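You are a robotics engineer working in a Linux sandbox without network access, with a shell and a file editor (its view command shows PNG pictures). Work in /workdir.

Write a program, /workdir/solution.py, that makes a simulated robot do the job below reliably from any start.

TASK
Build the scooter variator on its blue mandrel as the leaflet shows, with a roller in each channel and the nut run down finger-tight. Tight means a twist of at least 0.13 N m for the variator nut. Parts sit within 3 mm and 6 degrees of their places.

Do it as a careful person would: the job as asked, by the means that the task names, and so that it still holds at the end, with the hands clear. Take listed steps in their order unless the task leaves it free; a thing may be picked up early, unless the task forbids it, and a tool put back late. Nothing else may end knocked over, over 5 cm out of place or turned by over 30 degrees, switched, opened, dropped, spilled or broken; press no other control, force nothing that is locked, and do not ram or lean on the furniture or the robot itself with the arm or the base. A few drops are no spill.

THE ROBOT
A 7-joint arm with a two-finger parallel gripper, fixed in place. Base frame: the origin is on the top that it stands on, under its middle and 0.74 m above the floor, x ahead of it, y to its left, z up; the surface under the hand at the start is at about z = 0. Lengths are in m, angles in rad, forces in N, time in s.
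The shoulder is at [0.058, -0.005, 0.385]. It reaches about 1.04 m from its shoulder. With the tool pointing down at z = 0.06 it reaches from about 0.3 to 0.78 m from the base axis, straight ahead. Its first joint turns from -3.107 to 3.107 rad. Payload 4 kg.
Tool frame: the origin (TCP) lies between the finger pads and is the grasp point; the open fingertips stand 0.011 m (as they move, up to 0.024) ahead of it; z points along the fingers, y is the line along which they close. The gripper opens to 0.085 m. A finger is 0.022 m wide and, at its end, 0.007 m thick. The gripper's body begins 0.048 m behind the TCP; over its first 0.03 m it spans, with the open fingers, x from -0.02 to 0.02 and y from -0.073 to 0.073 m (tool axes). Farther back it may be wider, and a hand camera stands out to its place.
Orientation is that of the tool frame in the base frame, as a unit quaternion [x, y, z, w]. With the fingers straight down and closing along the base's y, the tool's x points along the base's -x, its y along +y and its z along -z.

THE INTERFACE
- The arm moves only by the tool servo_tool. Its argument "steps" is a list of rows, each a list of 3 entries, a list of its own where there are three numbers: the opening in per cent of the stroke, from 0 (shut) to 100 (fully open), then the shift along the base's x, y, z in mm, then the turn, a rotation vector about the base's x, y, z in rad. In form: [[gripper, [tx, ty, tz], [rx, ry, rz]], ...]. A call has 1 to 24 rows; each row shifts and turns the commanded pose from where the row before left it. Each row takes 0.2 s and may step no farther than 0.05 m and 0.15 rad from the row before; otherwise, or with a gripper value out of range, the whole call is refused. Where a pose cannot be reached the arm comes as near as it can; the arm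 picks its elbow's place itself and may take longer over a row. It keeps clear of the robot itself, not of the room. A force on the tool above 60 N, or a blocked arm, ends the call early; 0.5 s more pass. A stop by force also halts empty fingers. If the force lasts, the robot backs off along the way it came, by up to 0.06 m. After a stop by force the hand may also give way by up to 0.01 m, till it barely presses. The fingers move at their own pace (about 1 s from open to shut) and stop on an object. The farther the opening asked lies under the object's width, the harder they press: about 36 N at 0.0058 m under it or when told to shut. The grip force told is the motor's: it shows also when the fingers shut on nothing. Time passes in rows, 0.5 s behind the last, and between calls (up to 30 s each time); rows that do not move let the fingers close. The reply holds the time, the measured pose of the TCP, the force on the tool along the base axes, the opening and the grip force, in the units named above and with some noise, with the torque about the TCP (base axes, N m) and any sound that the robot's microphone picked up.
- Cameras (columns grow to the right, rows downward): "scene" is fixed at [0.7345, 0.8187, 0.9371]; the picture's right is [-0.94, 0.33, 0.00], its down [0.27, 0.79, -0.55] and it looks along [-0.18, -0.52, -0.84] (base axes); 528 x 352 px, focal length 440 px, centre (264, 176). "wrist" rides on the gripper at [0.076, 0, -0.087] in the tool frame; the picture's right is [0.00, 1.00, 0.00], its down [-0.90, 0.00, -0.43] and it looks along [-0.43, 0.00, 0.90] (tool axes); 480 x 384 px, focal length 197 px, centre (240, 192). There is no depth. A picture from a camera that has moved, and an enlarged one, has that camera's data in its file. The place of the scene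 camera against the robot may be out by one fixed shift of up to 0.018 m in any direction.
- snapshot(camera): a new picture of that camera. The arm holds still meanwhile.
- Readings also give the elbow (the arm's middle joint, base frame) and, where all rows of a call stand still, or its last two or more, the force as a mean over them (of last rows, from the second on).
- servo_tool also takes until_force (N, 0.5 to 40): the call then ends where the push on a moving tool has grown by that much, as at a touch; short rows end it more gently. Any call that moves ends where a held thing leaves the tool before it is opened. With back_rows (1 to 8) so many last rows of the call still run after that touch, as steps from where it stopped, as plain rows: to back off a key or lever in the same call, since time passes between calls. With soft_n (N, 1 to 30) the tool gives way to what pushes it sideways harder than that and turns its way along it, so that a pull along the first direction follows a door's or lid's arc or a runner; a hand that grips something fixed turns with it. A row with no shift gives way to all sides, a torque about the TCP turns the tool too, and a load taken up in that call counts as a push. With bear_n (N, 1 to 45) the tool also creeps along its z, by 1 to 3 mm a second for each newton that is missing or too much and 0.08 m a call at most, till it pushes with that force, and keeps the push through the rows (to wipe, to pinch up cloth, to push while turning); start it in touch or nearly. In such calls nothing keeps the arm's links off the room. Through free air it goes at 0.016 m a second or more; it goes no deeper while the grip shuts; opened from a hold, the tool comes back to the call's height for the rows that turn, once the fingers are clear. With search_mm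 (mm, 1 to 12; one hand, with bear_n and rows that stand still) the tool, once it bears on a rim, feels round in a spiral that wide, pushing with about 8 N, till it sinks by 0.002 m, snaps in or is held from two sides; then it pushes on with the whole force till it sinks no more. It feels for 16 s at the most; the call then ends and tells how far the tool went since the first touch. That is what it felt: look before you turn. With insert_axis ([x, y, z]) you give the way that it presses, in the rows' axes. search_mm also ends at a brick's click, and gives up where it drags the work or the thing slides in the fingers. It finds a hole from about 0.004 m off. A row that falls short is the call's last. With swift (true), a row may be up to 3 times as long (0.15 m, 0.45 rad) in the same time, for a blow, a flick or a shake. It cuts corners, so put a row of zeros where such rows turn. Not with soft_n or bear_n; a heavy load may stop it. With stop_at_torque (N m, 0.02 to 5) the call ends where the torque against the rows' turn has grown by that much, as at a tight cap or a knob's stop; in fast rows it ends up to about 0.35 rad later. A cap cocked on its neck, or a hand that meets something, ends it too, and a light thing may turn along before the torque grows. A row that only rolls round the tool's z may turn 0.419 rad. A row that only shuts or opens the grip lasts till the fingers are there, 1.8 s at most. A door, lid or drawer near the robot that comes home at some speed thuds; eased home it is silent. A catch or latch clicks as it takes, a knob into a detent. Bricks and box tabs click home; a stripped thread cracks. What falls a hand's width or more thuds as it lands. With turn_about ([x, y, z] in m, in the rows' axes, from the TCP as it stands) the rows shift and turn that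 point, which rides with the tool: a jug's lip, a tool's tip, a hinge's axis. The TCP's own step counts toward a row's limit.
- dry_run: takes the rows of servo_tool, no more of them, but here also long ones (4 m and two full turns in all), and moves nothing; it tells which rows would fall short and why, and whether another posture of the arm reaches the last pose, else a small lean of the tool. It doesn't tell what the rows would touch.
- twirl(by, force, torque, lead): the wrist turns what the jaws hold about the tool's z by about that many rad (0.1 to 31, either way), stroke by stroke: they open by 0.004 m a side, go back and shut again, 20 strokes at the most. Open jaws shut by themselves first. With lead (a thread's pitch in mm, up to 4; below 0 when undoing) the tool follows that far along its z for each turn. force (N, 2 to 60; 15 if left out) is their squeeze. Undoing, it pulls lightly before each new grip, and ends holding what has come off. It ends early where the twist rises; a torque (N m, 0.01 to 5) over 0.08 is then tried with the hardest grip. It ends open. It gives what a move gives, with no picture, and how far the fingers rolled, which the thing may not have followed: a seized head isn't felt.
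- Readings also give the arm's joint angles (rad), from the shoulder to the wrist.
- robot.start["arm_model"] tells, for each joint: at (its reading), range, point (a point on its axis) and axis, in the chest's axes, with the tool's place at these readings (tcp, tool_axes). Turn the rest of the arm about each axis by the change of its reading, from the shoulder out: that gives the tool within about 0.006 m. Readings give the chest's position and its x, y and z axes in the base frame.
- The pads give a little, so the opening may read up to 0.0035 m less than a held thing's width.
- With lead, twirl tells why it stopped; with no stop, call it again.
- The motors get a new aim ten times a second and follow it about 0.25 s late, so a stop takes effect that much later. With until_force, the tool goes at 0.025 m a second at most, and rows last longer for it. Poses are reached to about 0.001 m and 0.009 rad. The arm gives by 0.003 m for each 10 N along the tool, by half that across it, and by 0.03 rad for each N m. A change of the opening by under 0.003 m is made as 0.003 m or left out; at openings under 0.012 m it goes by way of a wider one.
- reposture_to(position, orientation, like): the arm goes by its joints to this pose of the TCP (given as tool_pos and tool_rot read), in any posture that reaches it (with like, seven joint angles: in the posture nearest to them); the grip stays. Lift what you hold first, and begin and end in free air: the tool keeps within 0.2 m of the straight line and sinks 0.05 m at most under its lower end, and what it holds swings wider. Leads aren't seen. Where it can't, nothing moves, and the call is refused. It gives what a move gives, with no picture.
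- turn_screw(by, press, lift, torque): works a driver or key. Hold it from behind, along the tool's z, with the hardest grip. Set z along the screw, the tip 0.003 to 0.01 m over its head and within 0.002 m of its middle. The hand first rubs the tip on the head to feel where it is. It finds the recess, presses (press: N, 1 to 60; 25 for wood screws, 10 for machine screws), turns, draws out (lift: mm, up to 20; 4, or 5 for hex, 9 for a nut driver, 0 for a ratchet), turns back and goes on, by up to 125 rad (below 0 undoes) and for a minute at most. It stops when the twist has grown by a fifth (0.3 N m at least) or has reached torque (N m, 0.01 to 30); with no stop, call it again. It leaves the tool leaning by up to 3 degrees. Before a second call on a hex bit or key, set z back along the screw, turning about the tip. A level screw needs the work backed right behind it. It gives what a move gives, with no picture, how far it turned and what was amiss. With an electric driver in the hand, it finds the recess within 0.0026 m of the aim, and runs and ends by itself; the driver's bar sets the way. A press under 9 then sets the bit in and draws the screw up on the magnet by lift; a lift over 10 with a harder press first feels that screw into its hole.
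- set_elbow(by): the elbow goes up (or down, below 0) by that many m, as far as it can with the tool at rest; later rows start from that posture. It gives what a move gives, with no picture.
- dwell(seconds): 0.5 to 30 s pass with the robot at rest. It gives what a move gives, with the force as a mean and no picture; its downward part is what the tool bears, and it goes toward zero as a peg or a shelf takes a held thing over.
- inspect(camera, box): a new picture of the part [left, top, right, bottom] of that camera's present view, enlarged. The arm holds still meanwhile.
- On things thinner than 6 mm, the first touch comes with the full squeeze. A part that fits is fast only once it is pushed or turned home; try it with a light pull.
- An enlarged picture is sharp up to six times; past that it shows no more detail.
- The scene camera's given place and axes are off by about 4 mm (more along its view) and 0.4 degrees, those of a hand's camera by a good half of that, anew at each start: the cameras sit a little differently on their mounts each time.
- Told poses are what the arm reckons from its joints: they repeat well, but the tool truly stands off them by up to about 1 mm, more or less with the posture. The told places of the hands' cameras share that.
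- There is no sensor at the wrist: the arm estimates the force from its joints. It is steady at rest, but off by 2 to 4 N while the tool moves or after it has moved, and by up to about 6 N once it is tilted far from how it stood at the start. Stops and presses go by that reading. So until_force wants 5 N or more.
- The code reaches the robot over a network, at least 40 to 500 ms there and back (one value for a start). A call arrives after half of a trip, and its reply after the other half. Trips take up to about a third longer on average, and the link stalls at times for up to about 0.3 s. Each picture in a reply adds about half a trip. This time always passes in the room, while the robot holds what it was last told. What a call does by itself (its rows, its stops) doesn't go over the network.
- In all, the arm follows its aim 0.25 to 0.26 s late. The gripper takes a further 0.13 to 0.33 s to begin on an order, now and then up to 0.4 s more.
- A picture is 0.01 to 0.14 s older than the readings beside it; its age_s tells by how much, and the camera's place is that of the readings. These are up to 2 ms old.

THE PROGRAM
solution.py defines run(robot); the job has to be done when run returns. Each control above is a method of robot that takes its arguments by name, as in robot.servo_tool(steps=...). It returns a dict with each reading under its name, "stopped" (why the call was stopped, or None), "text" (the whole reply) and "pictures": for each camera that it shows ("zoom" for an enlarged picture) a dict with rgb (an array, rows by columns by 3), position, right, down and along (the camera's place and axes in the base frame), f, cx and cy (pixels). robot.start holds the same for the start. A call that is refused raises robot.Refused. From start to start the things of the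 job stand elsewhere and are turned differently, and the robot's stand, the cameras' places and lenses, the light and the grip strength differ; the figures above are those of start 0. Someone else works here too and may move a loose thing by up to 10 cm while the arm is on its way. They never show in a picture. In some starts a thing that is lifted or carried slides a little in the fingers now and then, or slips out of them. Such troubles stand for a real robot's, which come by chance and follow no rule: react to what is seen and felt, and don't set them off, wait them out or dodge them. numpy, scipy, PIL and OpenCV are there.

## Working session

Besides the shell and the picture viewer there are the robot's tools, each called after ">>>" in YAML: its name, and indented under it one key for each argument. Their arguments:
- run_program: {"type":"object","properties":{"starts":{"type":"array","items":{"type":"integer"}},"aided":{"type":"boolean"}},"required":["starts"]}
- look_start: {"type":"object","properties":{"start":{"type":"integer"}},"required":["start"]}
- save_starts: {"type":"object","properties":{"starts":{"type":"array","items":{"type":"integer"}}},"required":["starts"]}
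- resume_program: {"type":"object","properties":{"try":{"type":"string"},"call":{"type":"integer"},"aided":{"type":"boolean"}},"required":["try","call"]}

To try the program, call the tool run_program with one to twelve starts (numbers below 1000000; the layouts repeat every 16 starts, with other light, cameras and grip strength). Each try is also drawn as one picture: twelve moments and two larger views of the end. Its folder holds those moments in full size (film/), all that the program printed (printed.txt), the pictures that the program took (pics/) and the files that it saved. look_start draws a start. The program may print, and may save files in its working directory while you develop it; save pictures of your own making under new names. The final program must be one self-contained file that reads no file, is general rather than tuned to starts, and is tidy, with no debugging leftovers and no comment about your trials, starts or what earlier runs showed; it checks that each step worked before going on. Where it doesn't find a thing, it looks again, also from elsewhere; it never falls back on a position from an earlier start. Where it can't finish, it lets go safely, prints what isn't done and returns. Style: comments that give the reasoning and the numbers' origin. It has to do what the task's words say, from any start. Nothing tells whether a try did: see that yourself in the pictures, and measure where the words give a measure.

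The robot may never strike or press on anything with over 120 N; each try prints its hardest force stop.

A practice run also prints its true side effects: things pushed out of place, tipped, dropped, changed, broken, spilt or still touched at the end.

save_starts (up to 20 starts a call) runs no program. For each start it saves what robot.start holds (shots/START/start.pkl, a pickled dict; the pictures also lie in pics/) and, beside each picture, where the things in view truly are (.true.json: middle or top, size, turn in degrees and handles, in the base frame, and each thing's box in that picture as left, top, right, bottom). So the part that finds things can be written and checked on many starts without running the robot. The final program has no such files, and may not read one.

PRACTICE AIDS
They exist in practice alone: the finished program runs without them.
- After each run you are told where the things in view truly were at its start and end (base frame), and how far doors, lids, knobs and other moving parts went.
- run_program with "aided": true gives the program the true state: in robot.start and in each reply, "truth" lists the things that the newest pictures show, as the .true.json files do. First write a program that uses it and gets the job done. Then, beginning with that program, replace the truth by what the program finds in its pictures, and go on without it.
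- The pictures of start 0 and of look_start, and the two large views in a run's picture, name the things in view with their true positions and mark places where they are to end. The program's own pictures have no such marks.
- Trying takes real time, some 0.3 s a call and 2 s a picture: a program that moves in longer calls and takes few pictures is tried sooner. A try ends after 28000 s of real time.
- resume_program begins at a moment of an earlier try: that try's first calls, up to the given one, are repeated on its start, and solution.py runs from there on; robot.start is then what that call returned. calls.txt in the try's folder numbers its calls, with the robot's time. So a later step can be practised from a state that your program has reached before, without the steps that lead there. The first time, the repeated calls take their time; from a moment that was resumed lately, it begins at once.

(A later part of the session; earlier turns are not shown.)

```bash
cd /workdir && cat src/60_grips.py src/70_job.py
```

```text
# ---------------------------------------------------------------------------------------------
# How the parts lie and how they are held
# ---------------------------------------------------------------------------------------------

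ON_SIDE = turn([0, np.pi / 2, 0])
UPSIDE_DOWN = turn([np.pi, 0, 0])
REST_HEIGHT = 0.014

# How high over a part's underside the fingers end, best first (mm): as deep as the part and its
# seat allow, so that it can slide a little and still be held. The large parts are wider than
# the jaws and are held by their hubs; shim and washer stand out over their rails.
FINGER_FLOORS = {DOG: (1, 4), FINNED: (21.2,), SHIM: (-6.5, -3), BOSS: (12,), SLIDING: (22.4,),
                 ROLLER: (1.5, 5), RAMP: (7.5,), GUIDE: (9,), COLLAR: (2, 5), WASHER: (-6.5, -3),
                 NUT: (4,)}
GRIP_WIDTHS = {DOG: 45.4, FINNED: 30.2, SHIM: 30.2, BOSS: 24, SLIDING: 36.2, ROLLER: 20,
               RAMP: 30.2, GUIDE: 18, COLLAR: 26, WASHER: 28.2, NUT: 22}


def stances(part):
    """The ways in which the part can lie, the usual one first."""
    on_flange = turn([0, 103 * DEG, 0])
    attitudes = {ROLLER: [ON_SIDE, np.eye(3)], BOSS: [np.eye(3), ON_SIDE],
                 COLLAR: [np.eye(3), ON_SIDE],
                 NUT: [np.eye(3), UPSIDE_DOWN, on_flange, on_flange @ turn(30 * DEG * UP)],
                 GUIDE: [np.eye(3), UPSIDE_DOWN, ON_SIDE, ON_SIDE.T, turn([np.pi / 2, 0, 0]),
                         turn([-np.pi / 2, 0, 0])]}
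    poses = [part.stance(R) for R in attitudes.get(part, [np.eye(3)])]
    return [upright(REST_HEIGHT * UP), *poses] if part in (SHIM, WASHER) else poses


def lying_ways(part, stance):
    """The stance turned every way that makes a difference."""
    return spun(part, stance, None if abs(stance.R[2, 2]) > 0.7 else part.period or np.pi)


def righted(part, pose):
    """Rings and the dog are the same either way up: the description whose z points upward."""
    if part in (DOG, SHIM, BOSS, COLLAR, WASHER, ROLLER) and pose.R[2, 2] < 0:
        return pose @ Pose(2 * part.middle, UPSIDE_DOWN)
    return pose


def quarter_turns(part, pose):
    """How many quarter turns the part lacks to lie as it is built in."""
    turns = int(round(righted(part, pose).lean / (np.pi / 2)))
    return 1 - turns if part is ROLLER else turns


def slant_of(part, pose):
    """The turn by which a part that lies face up is out of level, if by over 3 degrees."""
    pose = righted(part, pose)
    return np.cross(UP, pose.R[:, 2]) * (3 * DEG < pose.lean < 45 * DEG)


def closing_lines(part, pose):
    """The level directions along which the jaws can close on the part, each with its width."""
    width = 2 * part.radius if part is NUT and pose.lean > 1 else GRIP_WIDTHS[part] * MM
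    if part is GUIDE:
        lines = [(pose.R[:, 1], width), (pose.R[:, 0], 0.014)]
    elif abs(pose.R[2, 2]) > 0.7:
        step = part.period if part in (DOG, NUT) else 15 * DEG
        lines = [(heading(pose.yaw + angle), width) for angle in np.arange(0, np.pi - 0.01, step)]
    else:
        lines = [(np.cross(UP, pose.R[:, 2]), width)]
        lines += [(pose.R[:, 2], part.height)] if part is ROLLER else []
    return [(bearing(line), width) for line, width in lines if abs(line[2]) < 0.5]


def fingertips_at(point, yaw, tilt, width):
    """The tool pose that has the middle of the fingertips at the point."""
    R = tool_axes(yaw, tilt)
    return Pose(point - tip_z(width) * R[:, 2], R)


def pinch(fit, yaw, tilt, width, floor, reach=np.inf, rise=0.0013):
    """The tool pose whose pads end at height floor and cover the part's middle. Tilted pads touch
    it where their edge has risen by rise; their other corner goes at most reach beyond it."""
    sine, cosine = abs(np.sin(tilt)), np.cos(tilt)
    inset = min(PAD_HALF_WIDTH * cosine, rise * cosine / max(sine, 1e-6))
    ahead = min(2 * PAD_HALF_WIDTH * cosine - inset, reach) - PAD_HALF_WIDTH * cosine
    tips = fit.middle + np.sign(tilt) * ahead * heading(yaw)
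    return fingertips_at(np.array([*tips[:2], floor + PAD_HALF_WIDTH * sine]), yaw, tilt, width)


class Grip:
    """A way to take a part: the tool's pose, the part's width there, and the turn about the
    closing line that is to follow before it is set down again (None if it is built in as held).
    A part that is taken askew turns between the jaws, down to its least width. The tips advance
    as they close, so pressing on by 0.7 mm lets them just brush what lies below."""

    def __init__(self, tool, width, cost, turn_over=None, least=None, press=0.0007):
        self.tool, self.width, self.cost, self.turn_over = tool, width, cost, turn_over
        self.least, self.press = least or width, press
        self.opening, self.way_out = width + 0.012, None


def grips(fit):
    """All grips on the part where it lies, with a cost for being less sure than the best."""
    part, slant = fit.part, slant_of(fit.part, fit.pose)
    pose = righted(part, fit.pose).turned(-slant, fit.middle)
    outline = pose.apply(part.corners)
    bottom, lacking = outline[:, 2].min(), quarter_turns(part, pose)
    tilts, lines = np.arange(-40, 61, 5) * DEG, closing_lines(part, pose)
    for (line, width), side, tilt in itertools.product(lines, (1, -1), tilts):
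        yaw = line + side * np.pi / 2
        proper = np.isclose(width, part.height if part is ROLLER else GRIP_WIDTHS[part] * MM)
        if lacking == 0 and proper and part is ROLLER:
            # Its middle lies on the tool's axis, so that any tilt will do for the channel.
            for cost, depth in ((0, 0.004), (0.4, 0.0015), (3, -0.002)):
                tips = fit.middle + depth * tool_axes(yaw, tilt)[:, 2]
                yield Grip(fingertips_at(tips, yaw, tilt, width), width, cost)
        elif lacking == 0 and proper:
            for cost, floor in enumerate(FINGER_FLOORS[part]):
                tool = pinch(fit, yaw, tilt, width, max(bottom, 0) + floor * MM)
                yield Grip(tool.turned(slant, fit.middle), width, 0.4 * cost)
            if part in (SHIM, WASHER):
                # Off its rails, upright pads mostly ride over so thin a ring; their corners bite.
                tool = pinch(fit, yaw, tilt, width, max(bottom, 0) + 0.0006, rise=0.0003)
                cost = np.interp(abs(tilt) / DEG, [0, 25, 30], [12, 6, 1])
                yield Grip(tool.turned(slant, fit.middle), width, cost, press=0.0022)
        elif lacking and not -29 * DEG < tilt < 44 * DEG:
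            # A quarter turn later the camera has to be clear of the bench, too.
            # The side that the fingers point to comes to lie below.
            ahead = np.sign(tilt) * heading(yaw)
            turned = pose.turned(np.cross(UP, ahead) * np.pi / 2, fit.middle)
            if quarter_turns(part, turned) < lacking:
                reach = ((outline - fit.middle) @ ahead).max() - 0.002
                tool = pinch(fit, yaw, tilt, width, bottom + 0.002, reach)
                yield Grip(tool, width, 0.0, -np.sign(tilt) * np.pi / 2)
    if part not in (ROLLER, GUIDE, NUT, COLLAR, BOSS, DOG):
        return
    # Out of a tight spot, a small part can be taken in any way and set down where there is room.
    least, height = min(width for _, width in lines), np.ptp(outline[:, 2])
    floors, reaches = (0.001, 0.004, height / 2 - 0.002, height - 0.0045), (0.011, 0.006)
    for yaw in lines[0][0] + np.arange(0, 360, 15) * DEG:
        width = np.ptp(outline @ heading(yaw + np.pi / 2))
        askew = min(abs(wrap(yaw + np.pi / 2 - line, np.pi)) for line, _ in lines)
        for tilt, floor, (cost, reach) in itertools.product(tilts, floors, enumerate(reaches)):
            tool = pinch(fit, yaw, tilt, width, bottom + floor, reach)
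            yield Grip(tool, width, askew + cost + 100 * floor, 0.0, least)


# ---------------------------------------------------------------------------------------------
# Getting about, looking, taking and putting down
# ---------------------------------------------------------------------------------------------

TRAVEL_HEIGHTS = (0.23, 0.31, 0.4)   # of the TCP: over the shaft, or if need be over a leaflet
CARRY = 0.062            # under a carried part; the tallest loose one is 42 mm high
CARRY_STEP = 0.012       # per row, or 0.06 m/s
STACK = 0.061            # the radius of the built variator, with 3 mm to spare
BY_STACK = 0.12          # from the shaft; what is lost nearer than this may land on the stack
HOVER = 0.045            # the last look at a part is taken from so far over the grip
TOUCH = 7.0              # N; the force estimate wanders by up to 4 N in a move
DETOUR = 4.0             # the cost of setting a part down and taking it anew
SURE = 0.5               # the share of its edges that a part has to show
ON_BENCH = (0.01, 0.01, 0.0004, 0.004, 0.004, 0.3)      # spreads of a fit: x, y, z and turns
ASLANT = (0.01, 0.01, 0.001, 0.1, 0.1, 0.3)
ANYHOW = (0.01, 0.01, 0.01, 0.3, 0.3, 0.3)
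IN_HAND = (0.003, 0.003, 0.002, 0.05, 0.05, 0.05)


class Hand:
    """The arm and its camera, with what is known of the bench."""

    def __init__(self, robot):
        self.arm = Arm(robot)
        self.eye, self.bench = Eye(self.arm), Bench()
        self.mandrel = None
        self.built = []          # (part, pose) of all that sits on the mandrel
        self.held = None         # a Fit in the tool frame
        self.grip = None
        self.balked = []         # tool poses of grips that came to nothing
        self.rests = {}          # for shim and washer: their place on the rails, and the rails
        self.left_at = None      # where the part that is wanted was last let go of or lost

    def pose_of(self, part):
        return next((pose for other, pose in self.built if other is part), None)

    def stack_top(self):
        return max((pose.p[2] + part.height for part, pose in self.built), default=0.024)

    def on_stack(self, point):
        return flat_distance(point, self.mandrel.p) < STACK and point[2] > 0.034

    def outward(self, point):
        """The level direction from the shaft to a point at or under the rim of what is built
        on it; None for any other point."""
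        near = self.pose_of(FINNED) and flat_distance(point, self.mandrel.p) < STACK + 0.025
        if near and not self.on_stack(point):
            return heading(bearing(point - self.mandrel.p))
        return None

    def fixed(self):
        return [(MANDREL, self.mandrel), *self.built] if self.mandrel else []

    def bodies(self):
        """The mandrel and what is built on it, as convex bodies with 3 mm to spare."""
        if not self.mandrel:
            return []
        plate = self.mandrel.apply(box_corners((-0.064, -0.047, 0), (0.064, 0.047, 0.012)))
        stack = [pose.apply(drum(np.zeros(3), part.radius + 0.003, part.height))
                 for part, pose in self.built]
        return [plate, drum(self.mandrel.p, 0.011, 0.15), *stack]

    def obstacles(self, spare=None, under=False):
        """What the hand has to clear on its way down to the bench, but for the part spared.
        under leaves free the room below the stack, for a hand that comes from the side."""
        if spare and self.on_stack(spare.middle):
            return self.fixed()
        things = [(MANDREL, self.mandrel)] if self.mandrel else []
        things += [(cylinder(part.radius, pose.p[2] + part.height, pose.p[2] if under else -0.1),
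                    upright(pose.p * LEVEL))
                   for part, pose in self.built if part not in (ROLLER, GUIDE)]
        for sighting in self.bench.sightings:
            if not spare or flat_distance(sighting.p, spare.middle) > spare.part.radius + 0.004:
                radius = sighting.kind.radius + (0.002 if sighting.kind is ROLLER else 0)
                things.append((cylinder(radius, sighting.height), upright(sighting.p * LEVEL)))
        return things

    def crowding(self, tool, width, things):
        """0 where the hand has ample room, more where it has less, infinite where it touches."""
        points = tool.apply(hand_points(width))
        if points[:, 2].min() < 0 or self.arm.posture(tool) is None:
            return np.inf
        gap, cost = 1.0, 0.0
        if self.bench.gaps:
            gap = self.bench.gap(points) - 0.002
            if gap <= 0:
                gap, cost = self.bench.gap(points, leaning=True) - 0.002, 3.0
        for part, pose in things:
            near = points[points[:, 2] < pose.p[2] + part.height + 0.012]
            if gap > 0 and len(near) and flat_distance(tool.p, pose.p) < 0.4:
                gap = min(gap, part.distance(pose.local(near)).min() - 0.0005)
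        return cost + 2 * max(1 - gap / 0.012, 0) ** 2 if gap > 0 else np.inf

    def awkwardness(self, tool):
        """A small cost for postures far from the plain one."""
        yaw, tilt = tool_angles(tool.R)
        return 0.3 * (wrap(yaw - self.arm.polar(tool.p)[1]) / np.pi) ** 2

    def within_reach(self, tool):
        above = self.arm.overhead(tool, TRAVEL_HEIGHTS[0])
        return bool(above) and self.arm.posture(tool) is not None and self.arm.reaches(tool)

    def bulk(self):
        """Points on the hand and on what it holds, in the tool frame."""
        load = [self.held.pose.apply(self.held.part.corners)] if self.held else []
        return np.vstack([hand_points(self.arm.width), *load])

    def passes(self, tool, margin=0.015):
        """Whether the hand and what it holds are over the loose parts and clear of all else."""
        points = tool.apply(self.bulk())
        low = points[points[:, 2] < MANDREL.height + margin]
        return (points[:, 2].min() > CARRY - 0.012
                and (not self.bench.gaps or self.bench.gap(points, leaning=True) > 0.01)
                and all((part.distance(pose.local(low)) > margin).all()
                        for part, pose in self.fixed()))

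    def can_swing(self, tool):
        joints = self.arm.posture(tool)
        return joints is not None and all(map(self.passes, self.arm.way_to(joints)))

    def creep(self, goal):
        """Goes level and slowly toward the goal while the way is free. Returns whether it was."""
        stops, way = [self.arm.aim], (goal.p - self.arm.aim.p) * LEVEL
        count, last = int(np.linalg.norm(way) / CARRY_STEP) + 1, self.arm.posture(self.arm.aim)
        for _ in range(count):
            tool = stops[-1].shifted(way / count)
            joints = self.arm.posture(tool)
            # Joints that would have to jump are near the wrist's singular pose.
            if (last is None or joints is None or np.abs(joints - last).max() > 0.15
                    or not self.passes(tool, 0.008)):
                del stops[max(len(stops) - 3, 1):]       # leaves room to turn the hand
                break
            stops, last = [*stops, tool], joints
        if flat_distance(stops[0].p, stops[-1].p) > 0.001:
            self.go(stops[-1], step=CARRY_STEP)
        return len(stops) > count

    def carry(self, goal):
        """Takes the held part toward the goal low and slowly, so that it won't fall hard or roll
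< truncated lines 284-448 >
... hue and min(sunk, corners[:, 2].min()) > -0.003

    def look_on_stack(self, part, height, side):
        """Returns the part's fit and the picture if it lies on the stack or the plate, or hangs
        on the shaft, within 30 mm of that height."""
        point = np.array([*self.mandrel.p[:2], height])
        reach = STACK if self.pose_of(FINNED) else 0.08      # to the plate's corners
        self.view(point, 10 * DEG, 0.26, side + np.pi)
        picture = self.eye.close(point, reach + 0.015)
        fit = self.locate(part, picture, point, reach, side)
        # Beside the stack lie other parts too, so a fit there has to be beyond doubt.
        return (fit, picture) if fit and (self.on_stack(fit.middle) or fit.share > 0.75) else None

    def examine(self, part, sighting, side):
        """Looks closely at a sighting. Returns the part's fit and the picture if that is it."""
        slant, outward = 15 * DEG, self.outward(sighting.p)
        if outward is not None:
            inward = bearing(-outward) - self.arm.polar(sighting.p)[1]
            slant, side = 30 * DEG, inward + wrap(side) / 4
        self.view(sighting.p, slant, 0.33, side)
        self.glance()
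        if sighting not in self.bench.sightings:
            return None
        picture = self.eye.close(sighting.p, part.radius + 0.03)
        fit = self.measure(picture, part, sighting.p)
        rivals = [self.measure(picture, other, sighting.p) for other in LOOKS if other is not part
                  and misfit(other, sighting.features) < misfit(part, sighting.features) + 8]
        dbg('find', picture, fit, self.fixed(), fit.worth / part.spacing / len(part.points), [(r.part.name, round(float(r.share), 2)) for r in rivals])  # dbg
        # The other kits, which have like parts, begin about 0.4 m from the mandrel.
        far = flat_distance(fit.middle, self.mandrel.p)
        if self.left_at is not None:
            far = min(far, 0.3 + flat_distance(fit.middle, self.left_at))
            if part.radius < 0.03 and max(each.share for each in (fit, *rivals)) < 0.8:
                tumbled = self.locate(part, picture, sighting.p, 0.02, side + 0.8)
                if tumbled and tumbled.share > max(0.65, *(each.share for each in (fit, *rivals))):
                    return tumbled, picture
        sure = fit.share > np.interp(far, [0.3, 0.5], [0.58, 0.75])
        if sure and self.plausible([picture], fit) and best_fit([fit, *rivals]) is fit:
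            return fit, picture
        return None

    def find(self, part):
        """Returns the part's fit and the picture that this came from."""
        lost = self.left_at is not None
        near = self.left_at if lost else self.mandrel.p
        for round_ in range(4):
            if lost and (round_ or flat_distance(near, self.mandrel.p) < BY_STACK):
                # A ring that cocks does so at the shaft's taper, 0.124 m up.
                height = 0.124 if round_ % 2 else self.stack_top() - 0.005
                with suppress(Setback):
                    if found := self.look_on_stack(part, height, 1.3 * (-1) ** (round_ // 2)):
                        return found
            tried = []
            while len(tried) < 4 + 2 * round_:
                untried = [s for s in self.bench.candidates(part, near) if s not in tried]
                if not untried:
                    break
                sighting = untried[0]
                tried.append(sighting)
                with suppress(Setback):
                    if found := self.examine(part, sighting, 2.0 * (round_ + sighting.setbacks)):
                        self.bench.claim(found[0])
                        return found
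                sighting.setbacks += 1
            self.look_round_mandrel()
            spread, twist = (55 + 15 * round_) * DEG, 0.5 * (-1) ** round_
            self.sweep(self.arm.polar(self.mandrel.p)[1], spread, twist)
        raise GiveUp(f"no {part.name} was found")

    def choose_grip(self, fit, further, rest=()):
        """The best grip that has room. further gives the cost of building the part in from a
        grip; where that can't be done, the grip only serves to set the part down elsewhere."""
        outward, ways, rated = self.outward(fit.middle), [], []
        if outward is None or flat_distance(fit.middle, self.mandrel.p) > STACK + fit.part.radius:
            ways.append((HOVER * UP, [0], [*self.obstacles(fit), *rest]))
        if outward is not None:      # from under the stack's rim the way leads out sideways
            ways.append((0.04 * outward + 0.03 * UP, np.linspace(0, 1, 5),
                         [*self.obstacles(fit, under=True), *rest]))
        for grip in sorted(grips(fit), key=self.plain_cost):
            cost, crowding = self.plain_cost(grip), np.inf
            if len(rated) >= 6 and cost > rated[5][0]:
                break
            if self.crowding(grip.tool, grip.width, ways[-1][2]) == np.inf:
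                continue
            for (way, stations, things), play in itertools.product(ways, (0.012, 0.006)):
                tight = 0.5 * (play < 0.01) + max(
                    self.crowding(grip.tool.shifted(way * k), grip.width + play, things)
                    for k in stations)
                if tight < crowding:
                    crowding, grip.opening, grip.way_out = tight, grip.width + play, way
            if crowding == np.inf:
                continue
            if grip.turn_over is None:
                onward = further(grip)
                if onward == np.inf:
                    grip.turn_over, onward = 0.0, DETOUR
                cost += onward
            rated = sorted([*rated, (cost + crowding, grip)], key=lambda pair: pair[0])
        for cost, grip in rated:
            if self.within_reach(grip.tool):
                log('  grip', 'cost', cost, 'yaw/tilt', wrap(tool_angles(grip.tool.R)[0] - self.arm.polar(grip.tool.p)[1]) / DEG, tool_angles(grip.tool.R)[1] / DEG, 'open', grip.opening, 'turn', grip.turn_over, 'r', self.arm.polar(grip.tool.p)[0])  # dbg
                return grip
            self.balked.append(grip.tool)
        return None

    def plain_cost(self, grip):
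        tilt = tool_angles(grip.tool.R)[1]
        cost = grip.cost + self.awkwardness(grip.tool)
        cost += 3 * sum(flat_distance(tool.p, grip.tool.p) < 0.015
                        and np.linalg.norm(tool.R - grip.tool.R) < 0.4 for tool in self.balked)
        if grip.turn_over:
            return cost + abs(abs(tilt) - 45 * DEG)
        return cost + (tilt / (30 * DEG)) ** 2 + DETOUR * (grip.turn_over is not None)

    def look_closer(self, fit):
        """From just over the part, its size also tells whether it lies on a rack, 5 to 8 mm up."""
        part = fit.part
        picture = self.eye.close(fit.middle, part.radius + 0.015)

        def fits(lift, spread):
            start = fit.pose.shifted(lift * UP)
            return [refine([picture], part, guess, spread, self.fixed())
                    for guess in search(picture, part, [start], 0.006, self.fixed(), keep=2)]

        raised = [new for new in fits(0.006, ASLANT) if new.middle[2] > fit.middle[2] + 0.004]
        again = best_fit(fits(0, ASLANT if slant_of(part, fit.pose).any() else ON_BENCH) + raised)
        dbg('hover', picture, again, self.fixed(), again and (again.middle - fit.middle) / MM)  # dbg
        if not again or again.share < 0.6:
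            raise Setback("it isn't where it was")
        return again

    def take(self, fit, grip):
        """Looks again from just over the part, grips it and lifts it."""
        part = fit.part
        self.balked.append(grip.tool)        # till it has worked
        self.arm.set_width(grip.opening)
        self.travel(grip.tool.shifted(grip.way_out))
        again = self.look_closer(fit)
        change = again.pose @ fit.pose.inverse()
        if part.period == 0 and abs(fit.pose.R[2, 2]) > 0.7:
            tool = grip.tool.shifted(again.middle - fit.middle)
        else:
            tool = grip.tool.turned(change.yaw * UP, fit.middle).shifted(again.middle - fit.middle)
        self.go(tool.shifted(0.6 * grip.way_out))
        if self.lower(tool.shifted(-grip.press * UP)) > grip.press + 0.0013:
            raise Setback("the fingers met something")
        self.grip = grip
        self.arm.set_width(0.0)
        log('  closed', self.arm.width / MM, 'for', grip.width / MM, self.arm.reading['grip_force'])  # dbg
        if not grip.least - 0.004 < self.arm.width < grip.width + 0.0015:
            raise Setback("the fingers didn't close on it")
        if grip.least < grip.width:
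            grip.width = self.arm.width
        self.balked.pop()
        self.bench.forget(again.middle, part.radius + 0.004)
        pose = self.arm.tool.inverse() @ righted(part, again.pose)
        self.held = Fit(part, pose.shifted([0, -pose.apply(part.middle)[1], 0]))
        lifted = self.arm.aim.shifted(grip.way_out)
        self.go(self.arm.overhead(lifted, 0.0) or lifted, step=0.012)

    def look_in_hand(self):
        """Measures how the part sits between the fingers, where it may have slid or swung."""
        part, tool = self.held.part, self.arm.tool
        expected = tool @ self.held.pose
        middle, across = expected.apply(part.middle), tool.R[:, 1]
        picture = self.eye.close(middle, part.radius + 0.01)
        look = partial(search, picture, part, others=self.fixed())

        def improved(best, guesses):
            fits = [refine([picture], part, guess, IN_HAND, self.fixed()) for guess in guesses]
            # Whatever else it does, it stays midway between the jaws.
            return best_fit([best, *(fit for fit in fits
                                     if abs((fit.middle - tool.p) @ across) < 0.0014)])

        slid = [expected.shifted(-UP * depth * MM) for depth in range(-4, 15)]
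        fit = improved(Fit(part, expected),
                       [expected, *look(slid, 0.0008), *look([expected], 0.006, keep=2)])
        swung = [fit.pose.turned(across * angle * DEG, tool.apply(0.02 * UP))
                 for angle in range(-18, 19, 3)]
        fit = improved(fit, look(swung, 0.002, keep=2))
        fit = improved(fit, look(spun(part, fit.pose), 0.002, keep=2))
        if fit.share < 0.35:
            dbg('hand', picture, fit, self.fixed(), 'FAILED')  # dbg
            raise Setback("it can't be made out in the fingers")
        # One picture tells distance only by size, good to 0.15 mm of the radius. So along the
        # line of sight, what was known before counts too; the height only if it hasn't slid.
        sight, moved = fit.middle - picture.camera.p, fit.middle - middle
        has_slid = abs(np.cross(unit(sight), moved) @ across) > 0.0012
        pull = sight / np.array([0.0007, 0.0007, 0.005 if has_slid else 0.0003]) ** 2
        back = (pull @ moved) / (pull @ sight + (part.radius / 0.00015) ** 2)
        change = picture.tool.inverse() @ fit.pose.shifted(-back * sight)
        dbg('hand', picture, fit, self.fixed(), (change.apply(part.middle) - self.held.middle) / MM, Rotation.from_matrix(change.R @ self.held.pose.R.T).as_rotvec() / DEG, 'SLID' * bool(has_slid))  # dbg
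        self.held = Fit(part, change)
        return picture

    def let_go(self):
        self.arm.set_width(self.grip.width + 0.004)
        self.held = None

    def clear_places(self, tilt):
        """Tool poses of that tilt for setting the held part down, roomy and near ones first."""
        part, held, things, spots = self.held.part, self.held.pose, self.obstacles(), []
        if part in self.rests:       # it is gripped best from there
            place, rails = self.rests[part]
            tools = [upright(place, yaw) @ held.inverse() for yaw in np.arange(0, 360, 10) * DEG]
            rated = [(self.crowding(tool, self.grip.width + 0.005, things + rails)
                      + self.awkwardness(tool), tool) for tool in tools]
            yield from (tool for cost, tool in sorted(rated, key=lambda pair: pair[0])
                        if cost < np.inf and self.within_reach(tool))
        azimuths = self.arm.polar(self.mandrel.p)[1] + np.arange(-0.9, 0.9, 0.06)
        for radius, azimuth in itertools.product(np.arange(0.32, 0.66, 0.03), azimuths):
            spot = self.arm.at_polar(radius, azimuth, 0.005)
            # Tall things stand off farther, since the hand is wider than its fingers.
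            room = min(self.bench.gap(spot[None]), self.bench.gap(spot[None] + 0.07 * UP) - 0.07,
                       flat_distance(spot, self.mandrel.p) - 0.11,
                       *(other.distance(pose.local(spot[None]))[0] for other, pose in things))
            if room > part.radius + 0.01:
                far = sum(flat_distance(spot, to) for to in (self.mandrel.p, self.arm.aim.p))
                merit = min(room - part.radius, 0.05) - 0.05 * (far + abs(radius - 0.5))
                spots.append((merit, spot))
        for _, spot in sorted(spots, key=lambda option: -option[0]):
            for swing in (0, np.pi / 2, -np.pi / 2):
                R = tool_axes(self.arm.polar(spot)[1] + swing, tilt)
                # Whichever is lower, the part or the fingertips, comes down on the bench.
                points = np.vstack([held.apply(part.corners), hand_points(self.grip.width)])
                tool = Pose([*(spot - R @ self.held.middle)[:2], -(points @ R[2]).min()], R)
                if (self.crowding(tool.shifted(0.001 * UP), self.grip.width + 0.005, things) < 1
                        and self.within_reach(tool)):
                    yield tool

    def handy(self, tool):
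        """Whether the held part, let go of in that pose, could be taken in a proper grip."""
        things = self.obstacles()
        return any(grip.turn_over != 0 and self.crowding(grip.tool, grip.opening, things) < 2
                   and self.arm.overhead(grip.tool, TRAVEL_HEIGHTS[0])
                   for grip in grips(Fit(self.held.part, tool @ self.held.pose)))

    def put_aside(self):
        """Sets the held part down where there is room all round, turned over if its grip says
        so. Failing that, it goes back to where it came from."""
        part, tilt = self.held.part, tool_angles(self.grip.tool.R)[1] + (self.grip.turn_over or 0)
        places, spare = itertools.tee(itertools.islice(self.clear_places(tilt), 24))
        tool, way_out = next(filter(self.handy, places), None) or next(spare, None), HOVER * UP
        if not tool:
            tool, way_out = self.grip.tool, self.grip.way_out
            self.balked.append(tool)
        log('  aside', tool.p, tool_angles(tool.R)[1] / DEG)  # dbg
        self.travel(tool.shifted(way_out))
        self.lower(tool.shifted(-0.002 * UP))
        self.left_at = (self.arm.tool @ self.held.pose).apply(part.middle)
        self.bench.expect(part, self.left_at, 1.0)
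        self.let_go()
        self.go(tool.shifted(way_out), step=0.012)
```

```bash
cd /workdir && sed -n 138,312p src/70_job.py
```

```text
        return len(stops) > count

    def carry(self, goal):
        """Takes the held part toward the goal low and slowly, so that it won't fall hard or roll
        far if it slips, and climbs only as it must: over the stack, or over the shaft. Returns
        whether it has come over the goal."""
        under = -min((self.bulk() @ pose.R[2]).min() for pose in (self.arm.aim, goal))
        over_stack = max(self.stack_top() + 0.012, goal.p[2] - under)
        turned = False
        for level in (CARRY, CARRY, over_stack, MANDREL.height + 0.016):
            if self.arm.aim.p[2] > level + under + 0.05:
                continue
            self.rise(level + under)
            there = self.creep(goal)
            tool = Pose(self.arm.aim.p, goal.R)
            if not turned and self.can_swing(tool):
                self.arrive(self.arm.swing(tool), tool)
                turned = True
            if there and turned:
                return True
        return False

    def travel(self, goal):
        """Straight up, across by the joints and straight down to the goal."""
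        if self.held and self.carry(goal):
            return self.go(goal)
        above = None
        for height in TRAVEL_HEIGHTS:
            above = self.arm.overhead(goal, height) or above
            if not above:
                raise Setback("the place is out of reach")
            self.rise(height)
            if self.can_swing(above):
                break
        self.arrive(self.arm.swing(above), above)
        if np.linalg.norm(above.p - goal.p) > 0.001:
            self.go(goal)

    def rise(self, height, step=0.03):
        tool = self.arm.aim
        if tool.p[2] < height - 0.005:
            self.go(self.arm.overhead(tool, height) or tool.shifted(UP * (height - tool.p[2])),
                    step=step)

    def go(self, goal, step=0.03):
        self.arrive(self.arm.move(goal, step=step), goal)

    def arrive(self, stopped, goal):
        log('  go t', self.arm.reading['time'], 'miss', (self.arm.tool.p - goal.p) / MM, Rotation.from_matrix((self.arm.tool.inverse() @ goal).R).magnitude() / DEG, 'j', self.arm.joints, 'z', goal.p[2], stopped or '')  # dbg
        if self.held and not self.holding():
            raise Setback("it slipped out")
        if stopped:
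            raise Setback(stopped)

    def lower(self, goal, force=TOUCH):
        """Moves gently toward the goal till something is touched. Returns the height left."""
        stopped = self.arm.move(goal, step=0.005, until_force=force)  # dbg
        log('  lower', (stopped or '')[:60], 'miss', (self.arm.tool.p - goal.p) / MM, self.arm.reading['ft_force'])  # dbg
        #: self.arm.move(goal, step=0.005, until_force=force)
        self.arrive(None, goal)
        return self.arm.tool.p[2] - goal.p[2]

    def holding(self):
        """The pads give by up to 3.5 mm; empty jaws go on shutting."""
        return self.arm.width > self.grip.width - 0.004

    def view(self, point, slant, distance, side=0.0):
        """Brings the camera to see the point from that distance, about so far from the vertical,
        and if it can from that side (0 is the robot's)."""
        azimuth, things = self.arm.polar(point)[1], self.obstacles()
        options = []
        wanted = np.sin(slant) * heading(azimuth + side) - np.cos(slant) * UP
        for swing, tilt, off in itertools.product(range(-135, 136, 45), range(-25, 46, 10),
                                                  (0, 14, 28)):
            R = tool_axes(azimuth + swing * DEG, tilt * DEG)
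            angle = (tilt + off) * DEG - CAMERA_DIP
            along = np.sin(angle) * heading(azimuth + swing * DEG) - np.cos(angle) * UP
            cost = 500 * np.linalg.norm(along - wanted) + abs(swing) / 2 + abs(tilt - 10) + off
            options.append((cost, Pose(point - distance * along - R @ CAMERA_AT, R)))
        for _, tool in sorted(options, key=lambda option: option[0]):
            if self.crowding(tool, self.arm.width, things) < 0.01 and self.within_reach(tool):
                return self.travel(tool)
        raise Setback("there is no room to look at it")

    def glance(self):
        picture = self.eye.wide()
        self.bench.sight(picture, self.bodies())
        return picture

    def sweep(self, azimuth, spread, twist=0.0):
        """Takes overlapping pictures from 0.52 m up, in three arcs about the robot."""
        pictures, arcs = [], ((0.33, 0, 32), (0.47, 11, 22), (0.61, 24, 17))
        for ring, (radius, tilt, step) in enumerate(arcs):
            count = int(spread * (1 - 0.2 * ring) / (step * DEG) + 0.5)
            for k in range(-count, count + 1)[::1 - 2 * (ring % 2)]:
                at = azimuth + k * step * DEG + twist / 3
                R = tool_axes(at + twist, tilt * DEG)
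                tool = Pose(self.arm.at_polar(radius, at, 0.52) - R @ CAMERA_AT, R)
                if self.within_reach(tool):
                    with suppress(Setback):      # a picture from short of the aim will do as well
                        self.travel(tool)
                    pictures.append(self.glance())
        return pictures

    def look_round_mandrel(self):
        """What lies close to the stack is hidden by it from most sides."""
        for side in (0, 1.3, 2.6, -2.6, -1.3):
            with suppress(Setback):
                self.view(self.mandrel.p + 0.03 * UP, 25 * DEG, 0.36, side)
                self.glance()

    def measure(self, picture, part, near):
        """Fits the part, lying in any of its ways, within 16 mm of a point."""
        fits = [Fit(part, upright(near))]
        for rank, stance in enumerate(stances(part)):
            seen_at = picture.on_plane(picture.project(near), stance.apply(part.middle)[2])
            start = stance.shifted(seen_at * LEVEL)
            if MANDREL.distance(self.mandrel.local([*seen_at[:2], 0.004])[None]) < 0:
                start = start.shifted(PLATE_TOP * UP)
            for guess in search(picture, part, lying_ways(part, start), 0.016, self.fixed()):
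                fit = refine([picture], part, guess, ON_BENCH, self.fixed())
                fit.worth -= 0.1 * abs(fit.worth) * (rank > 0)
                fits.append(fit)
        level = best_fit(fits)
        if part in (DOG, FINNED, SLIDING, RAMP) and level.share < 0.85:
            # A disc that has fallen may lean on whatever it fell on.
            guesses = [part.stance(turn(heading(side) * lean * DEG) @ level.pose.R)
                       .shifted(level.middle * LEVEL)
                       for side in np.arange(0, 360, 45) * DEG for lean in (6, 12, 19)]
            for guess in search(picture, part, guesses, 0.012, self.fixed()):
                fit = refine([picture], part, guess, ASLANT, self.fixed())
                fit.worth -= 0.15 * abs(fit.worth)
                fits += [fit] * (fit.pose.lean > 3 * DEG)
        return best_fit(fits)

    def locate(self, part, picture, point, reach, side):
        """Fits a part that may have fallen on or against something, in any attitude. Its matches
        in one picture slide along the line of sight till they match in a second one, too."""
        self.view(point, 35 * DEG, 0.26, side)
        pictures, fits = [picture, self.eye.close(point, reach + part.radius + 0.01)], []
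        attitudes = [pose.R for stance in stances(part) for pose in lying_ways(part, stance)]
        attitudes += list(Rotation.random(300, random_state=0).as_matrix())     # 15 degrees apart
        guesses = [Pose(point - R @ part.middle, R) for R in attitudes]
        twins = [pose.apply(part.corners) for other, pose in self.built if other is part]
        for first, second in (pictures, pictures[::-1]):
            hue = self.bench.hue_mask(first, part) & ~first.silhouette(twins)
            hue = ndimage.binary_opening(hue, iterations=2)
            within = ndimage.binary_dilation(hue, iterations=6)
            for guess in search(first, part, guesses, reach, keep=12, within=within):
                sight = unit(guess.apply(part.middle) - first.camera.p)
                slid = [guess.shifted(sight * depth * MM) for depth in np.arange(-30, 31, 1.5)]
                for pose in search(second, part, slid, 0.001, keep=1):
                    # Which edges show depends on the pose, so it is fitted twice.
                    pose = refine(pictures, part, pose, ANYHOW, self.fixed()).pose
                    fits.append(refine(pictures, part, pose, ANYHOW, self.fixed()))
        fit = best_fit([fit for fit in fits if self.plausible(pictures, fit)])
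        for shown in pictures: dbg('locate', shown, fit or best_fit(fits), self.fixed(), bool(fit), fit and fit.pose.lean / DEG)  # dbg
        return fit

    def plausible(self, pictures, fit):
        """Whether the fit has edges and hue enough, and lies in neither the bench nor the stack."""
        part, corners = fit.part, fit.pose.apply(fit.part.corners)
        # A few edges that peep out from behind the stack prove nothing.
        edges = fit.share > 0.58 and fit.worth > 0.06 * part.spacing * len(part.points)
        # From above, glare bleaches the polished shim. But the finned face's hub has its shape.
        hue = part is SHIM and not self.on_stack(fit.middle) or any(
            self.bench.hue_share(picture, fit, self.fixed()) > 0.3 for picture in pictures)
        sunk = min(other.distance(pose.local(corners)).min() for other, pose in self.fixed())
        return edges and hue and min(sunk, corners[:, 2].min()) > -0.003

    def look_on_stack(self, part, height, side):
        """Returns the part's fit and the picture if it lies on the stack or the plate, or hangs
        on the shaft, within 30 mm of that height."""
        point = np.array([*self.mandrel.p[:2], height])
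        reach = STACK if self.pose_of(FINNED) else 0.08      # to the plate's corners
```

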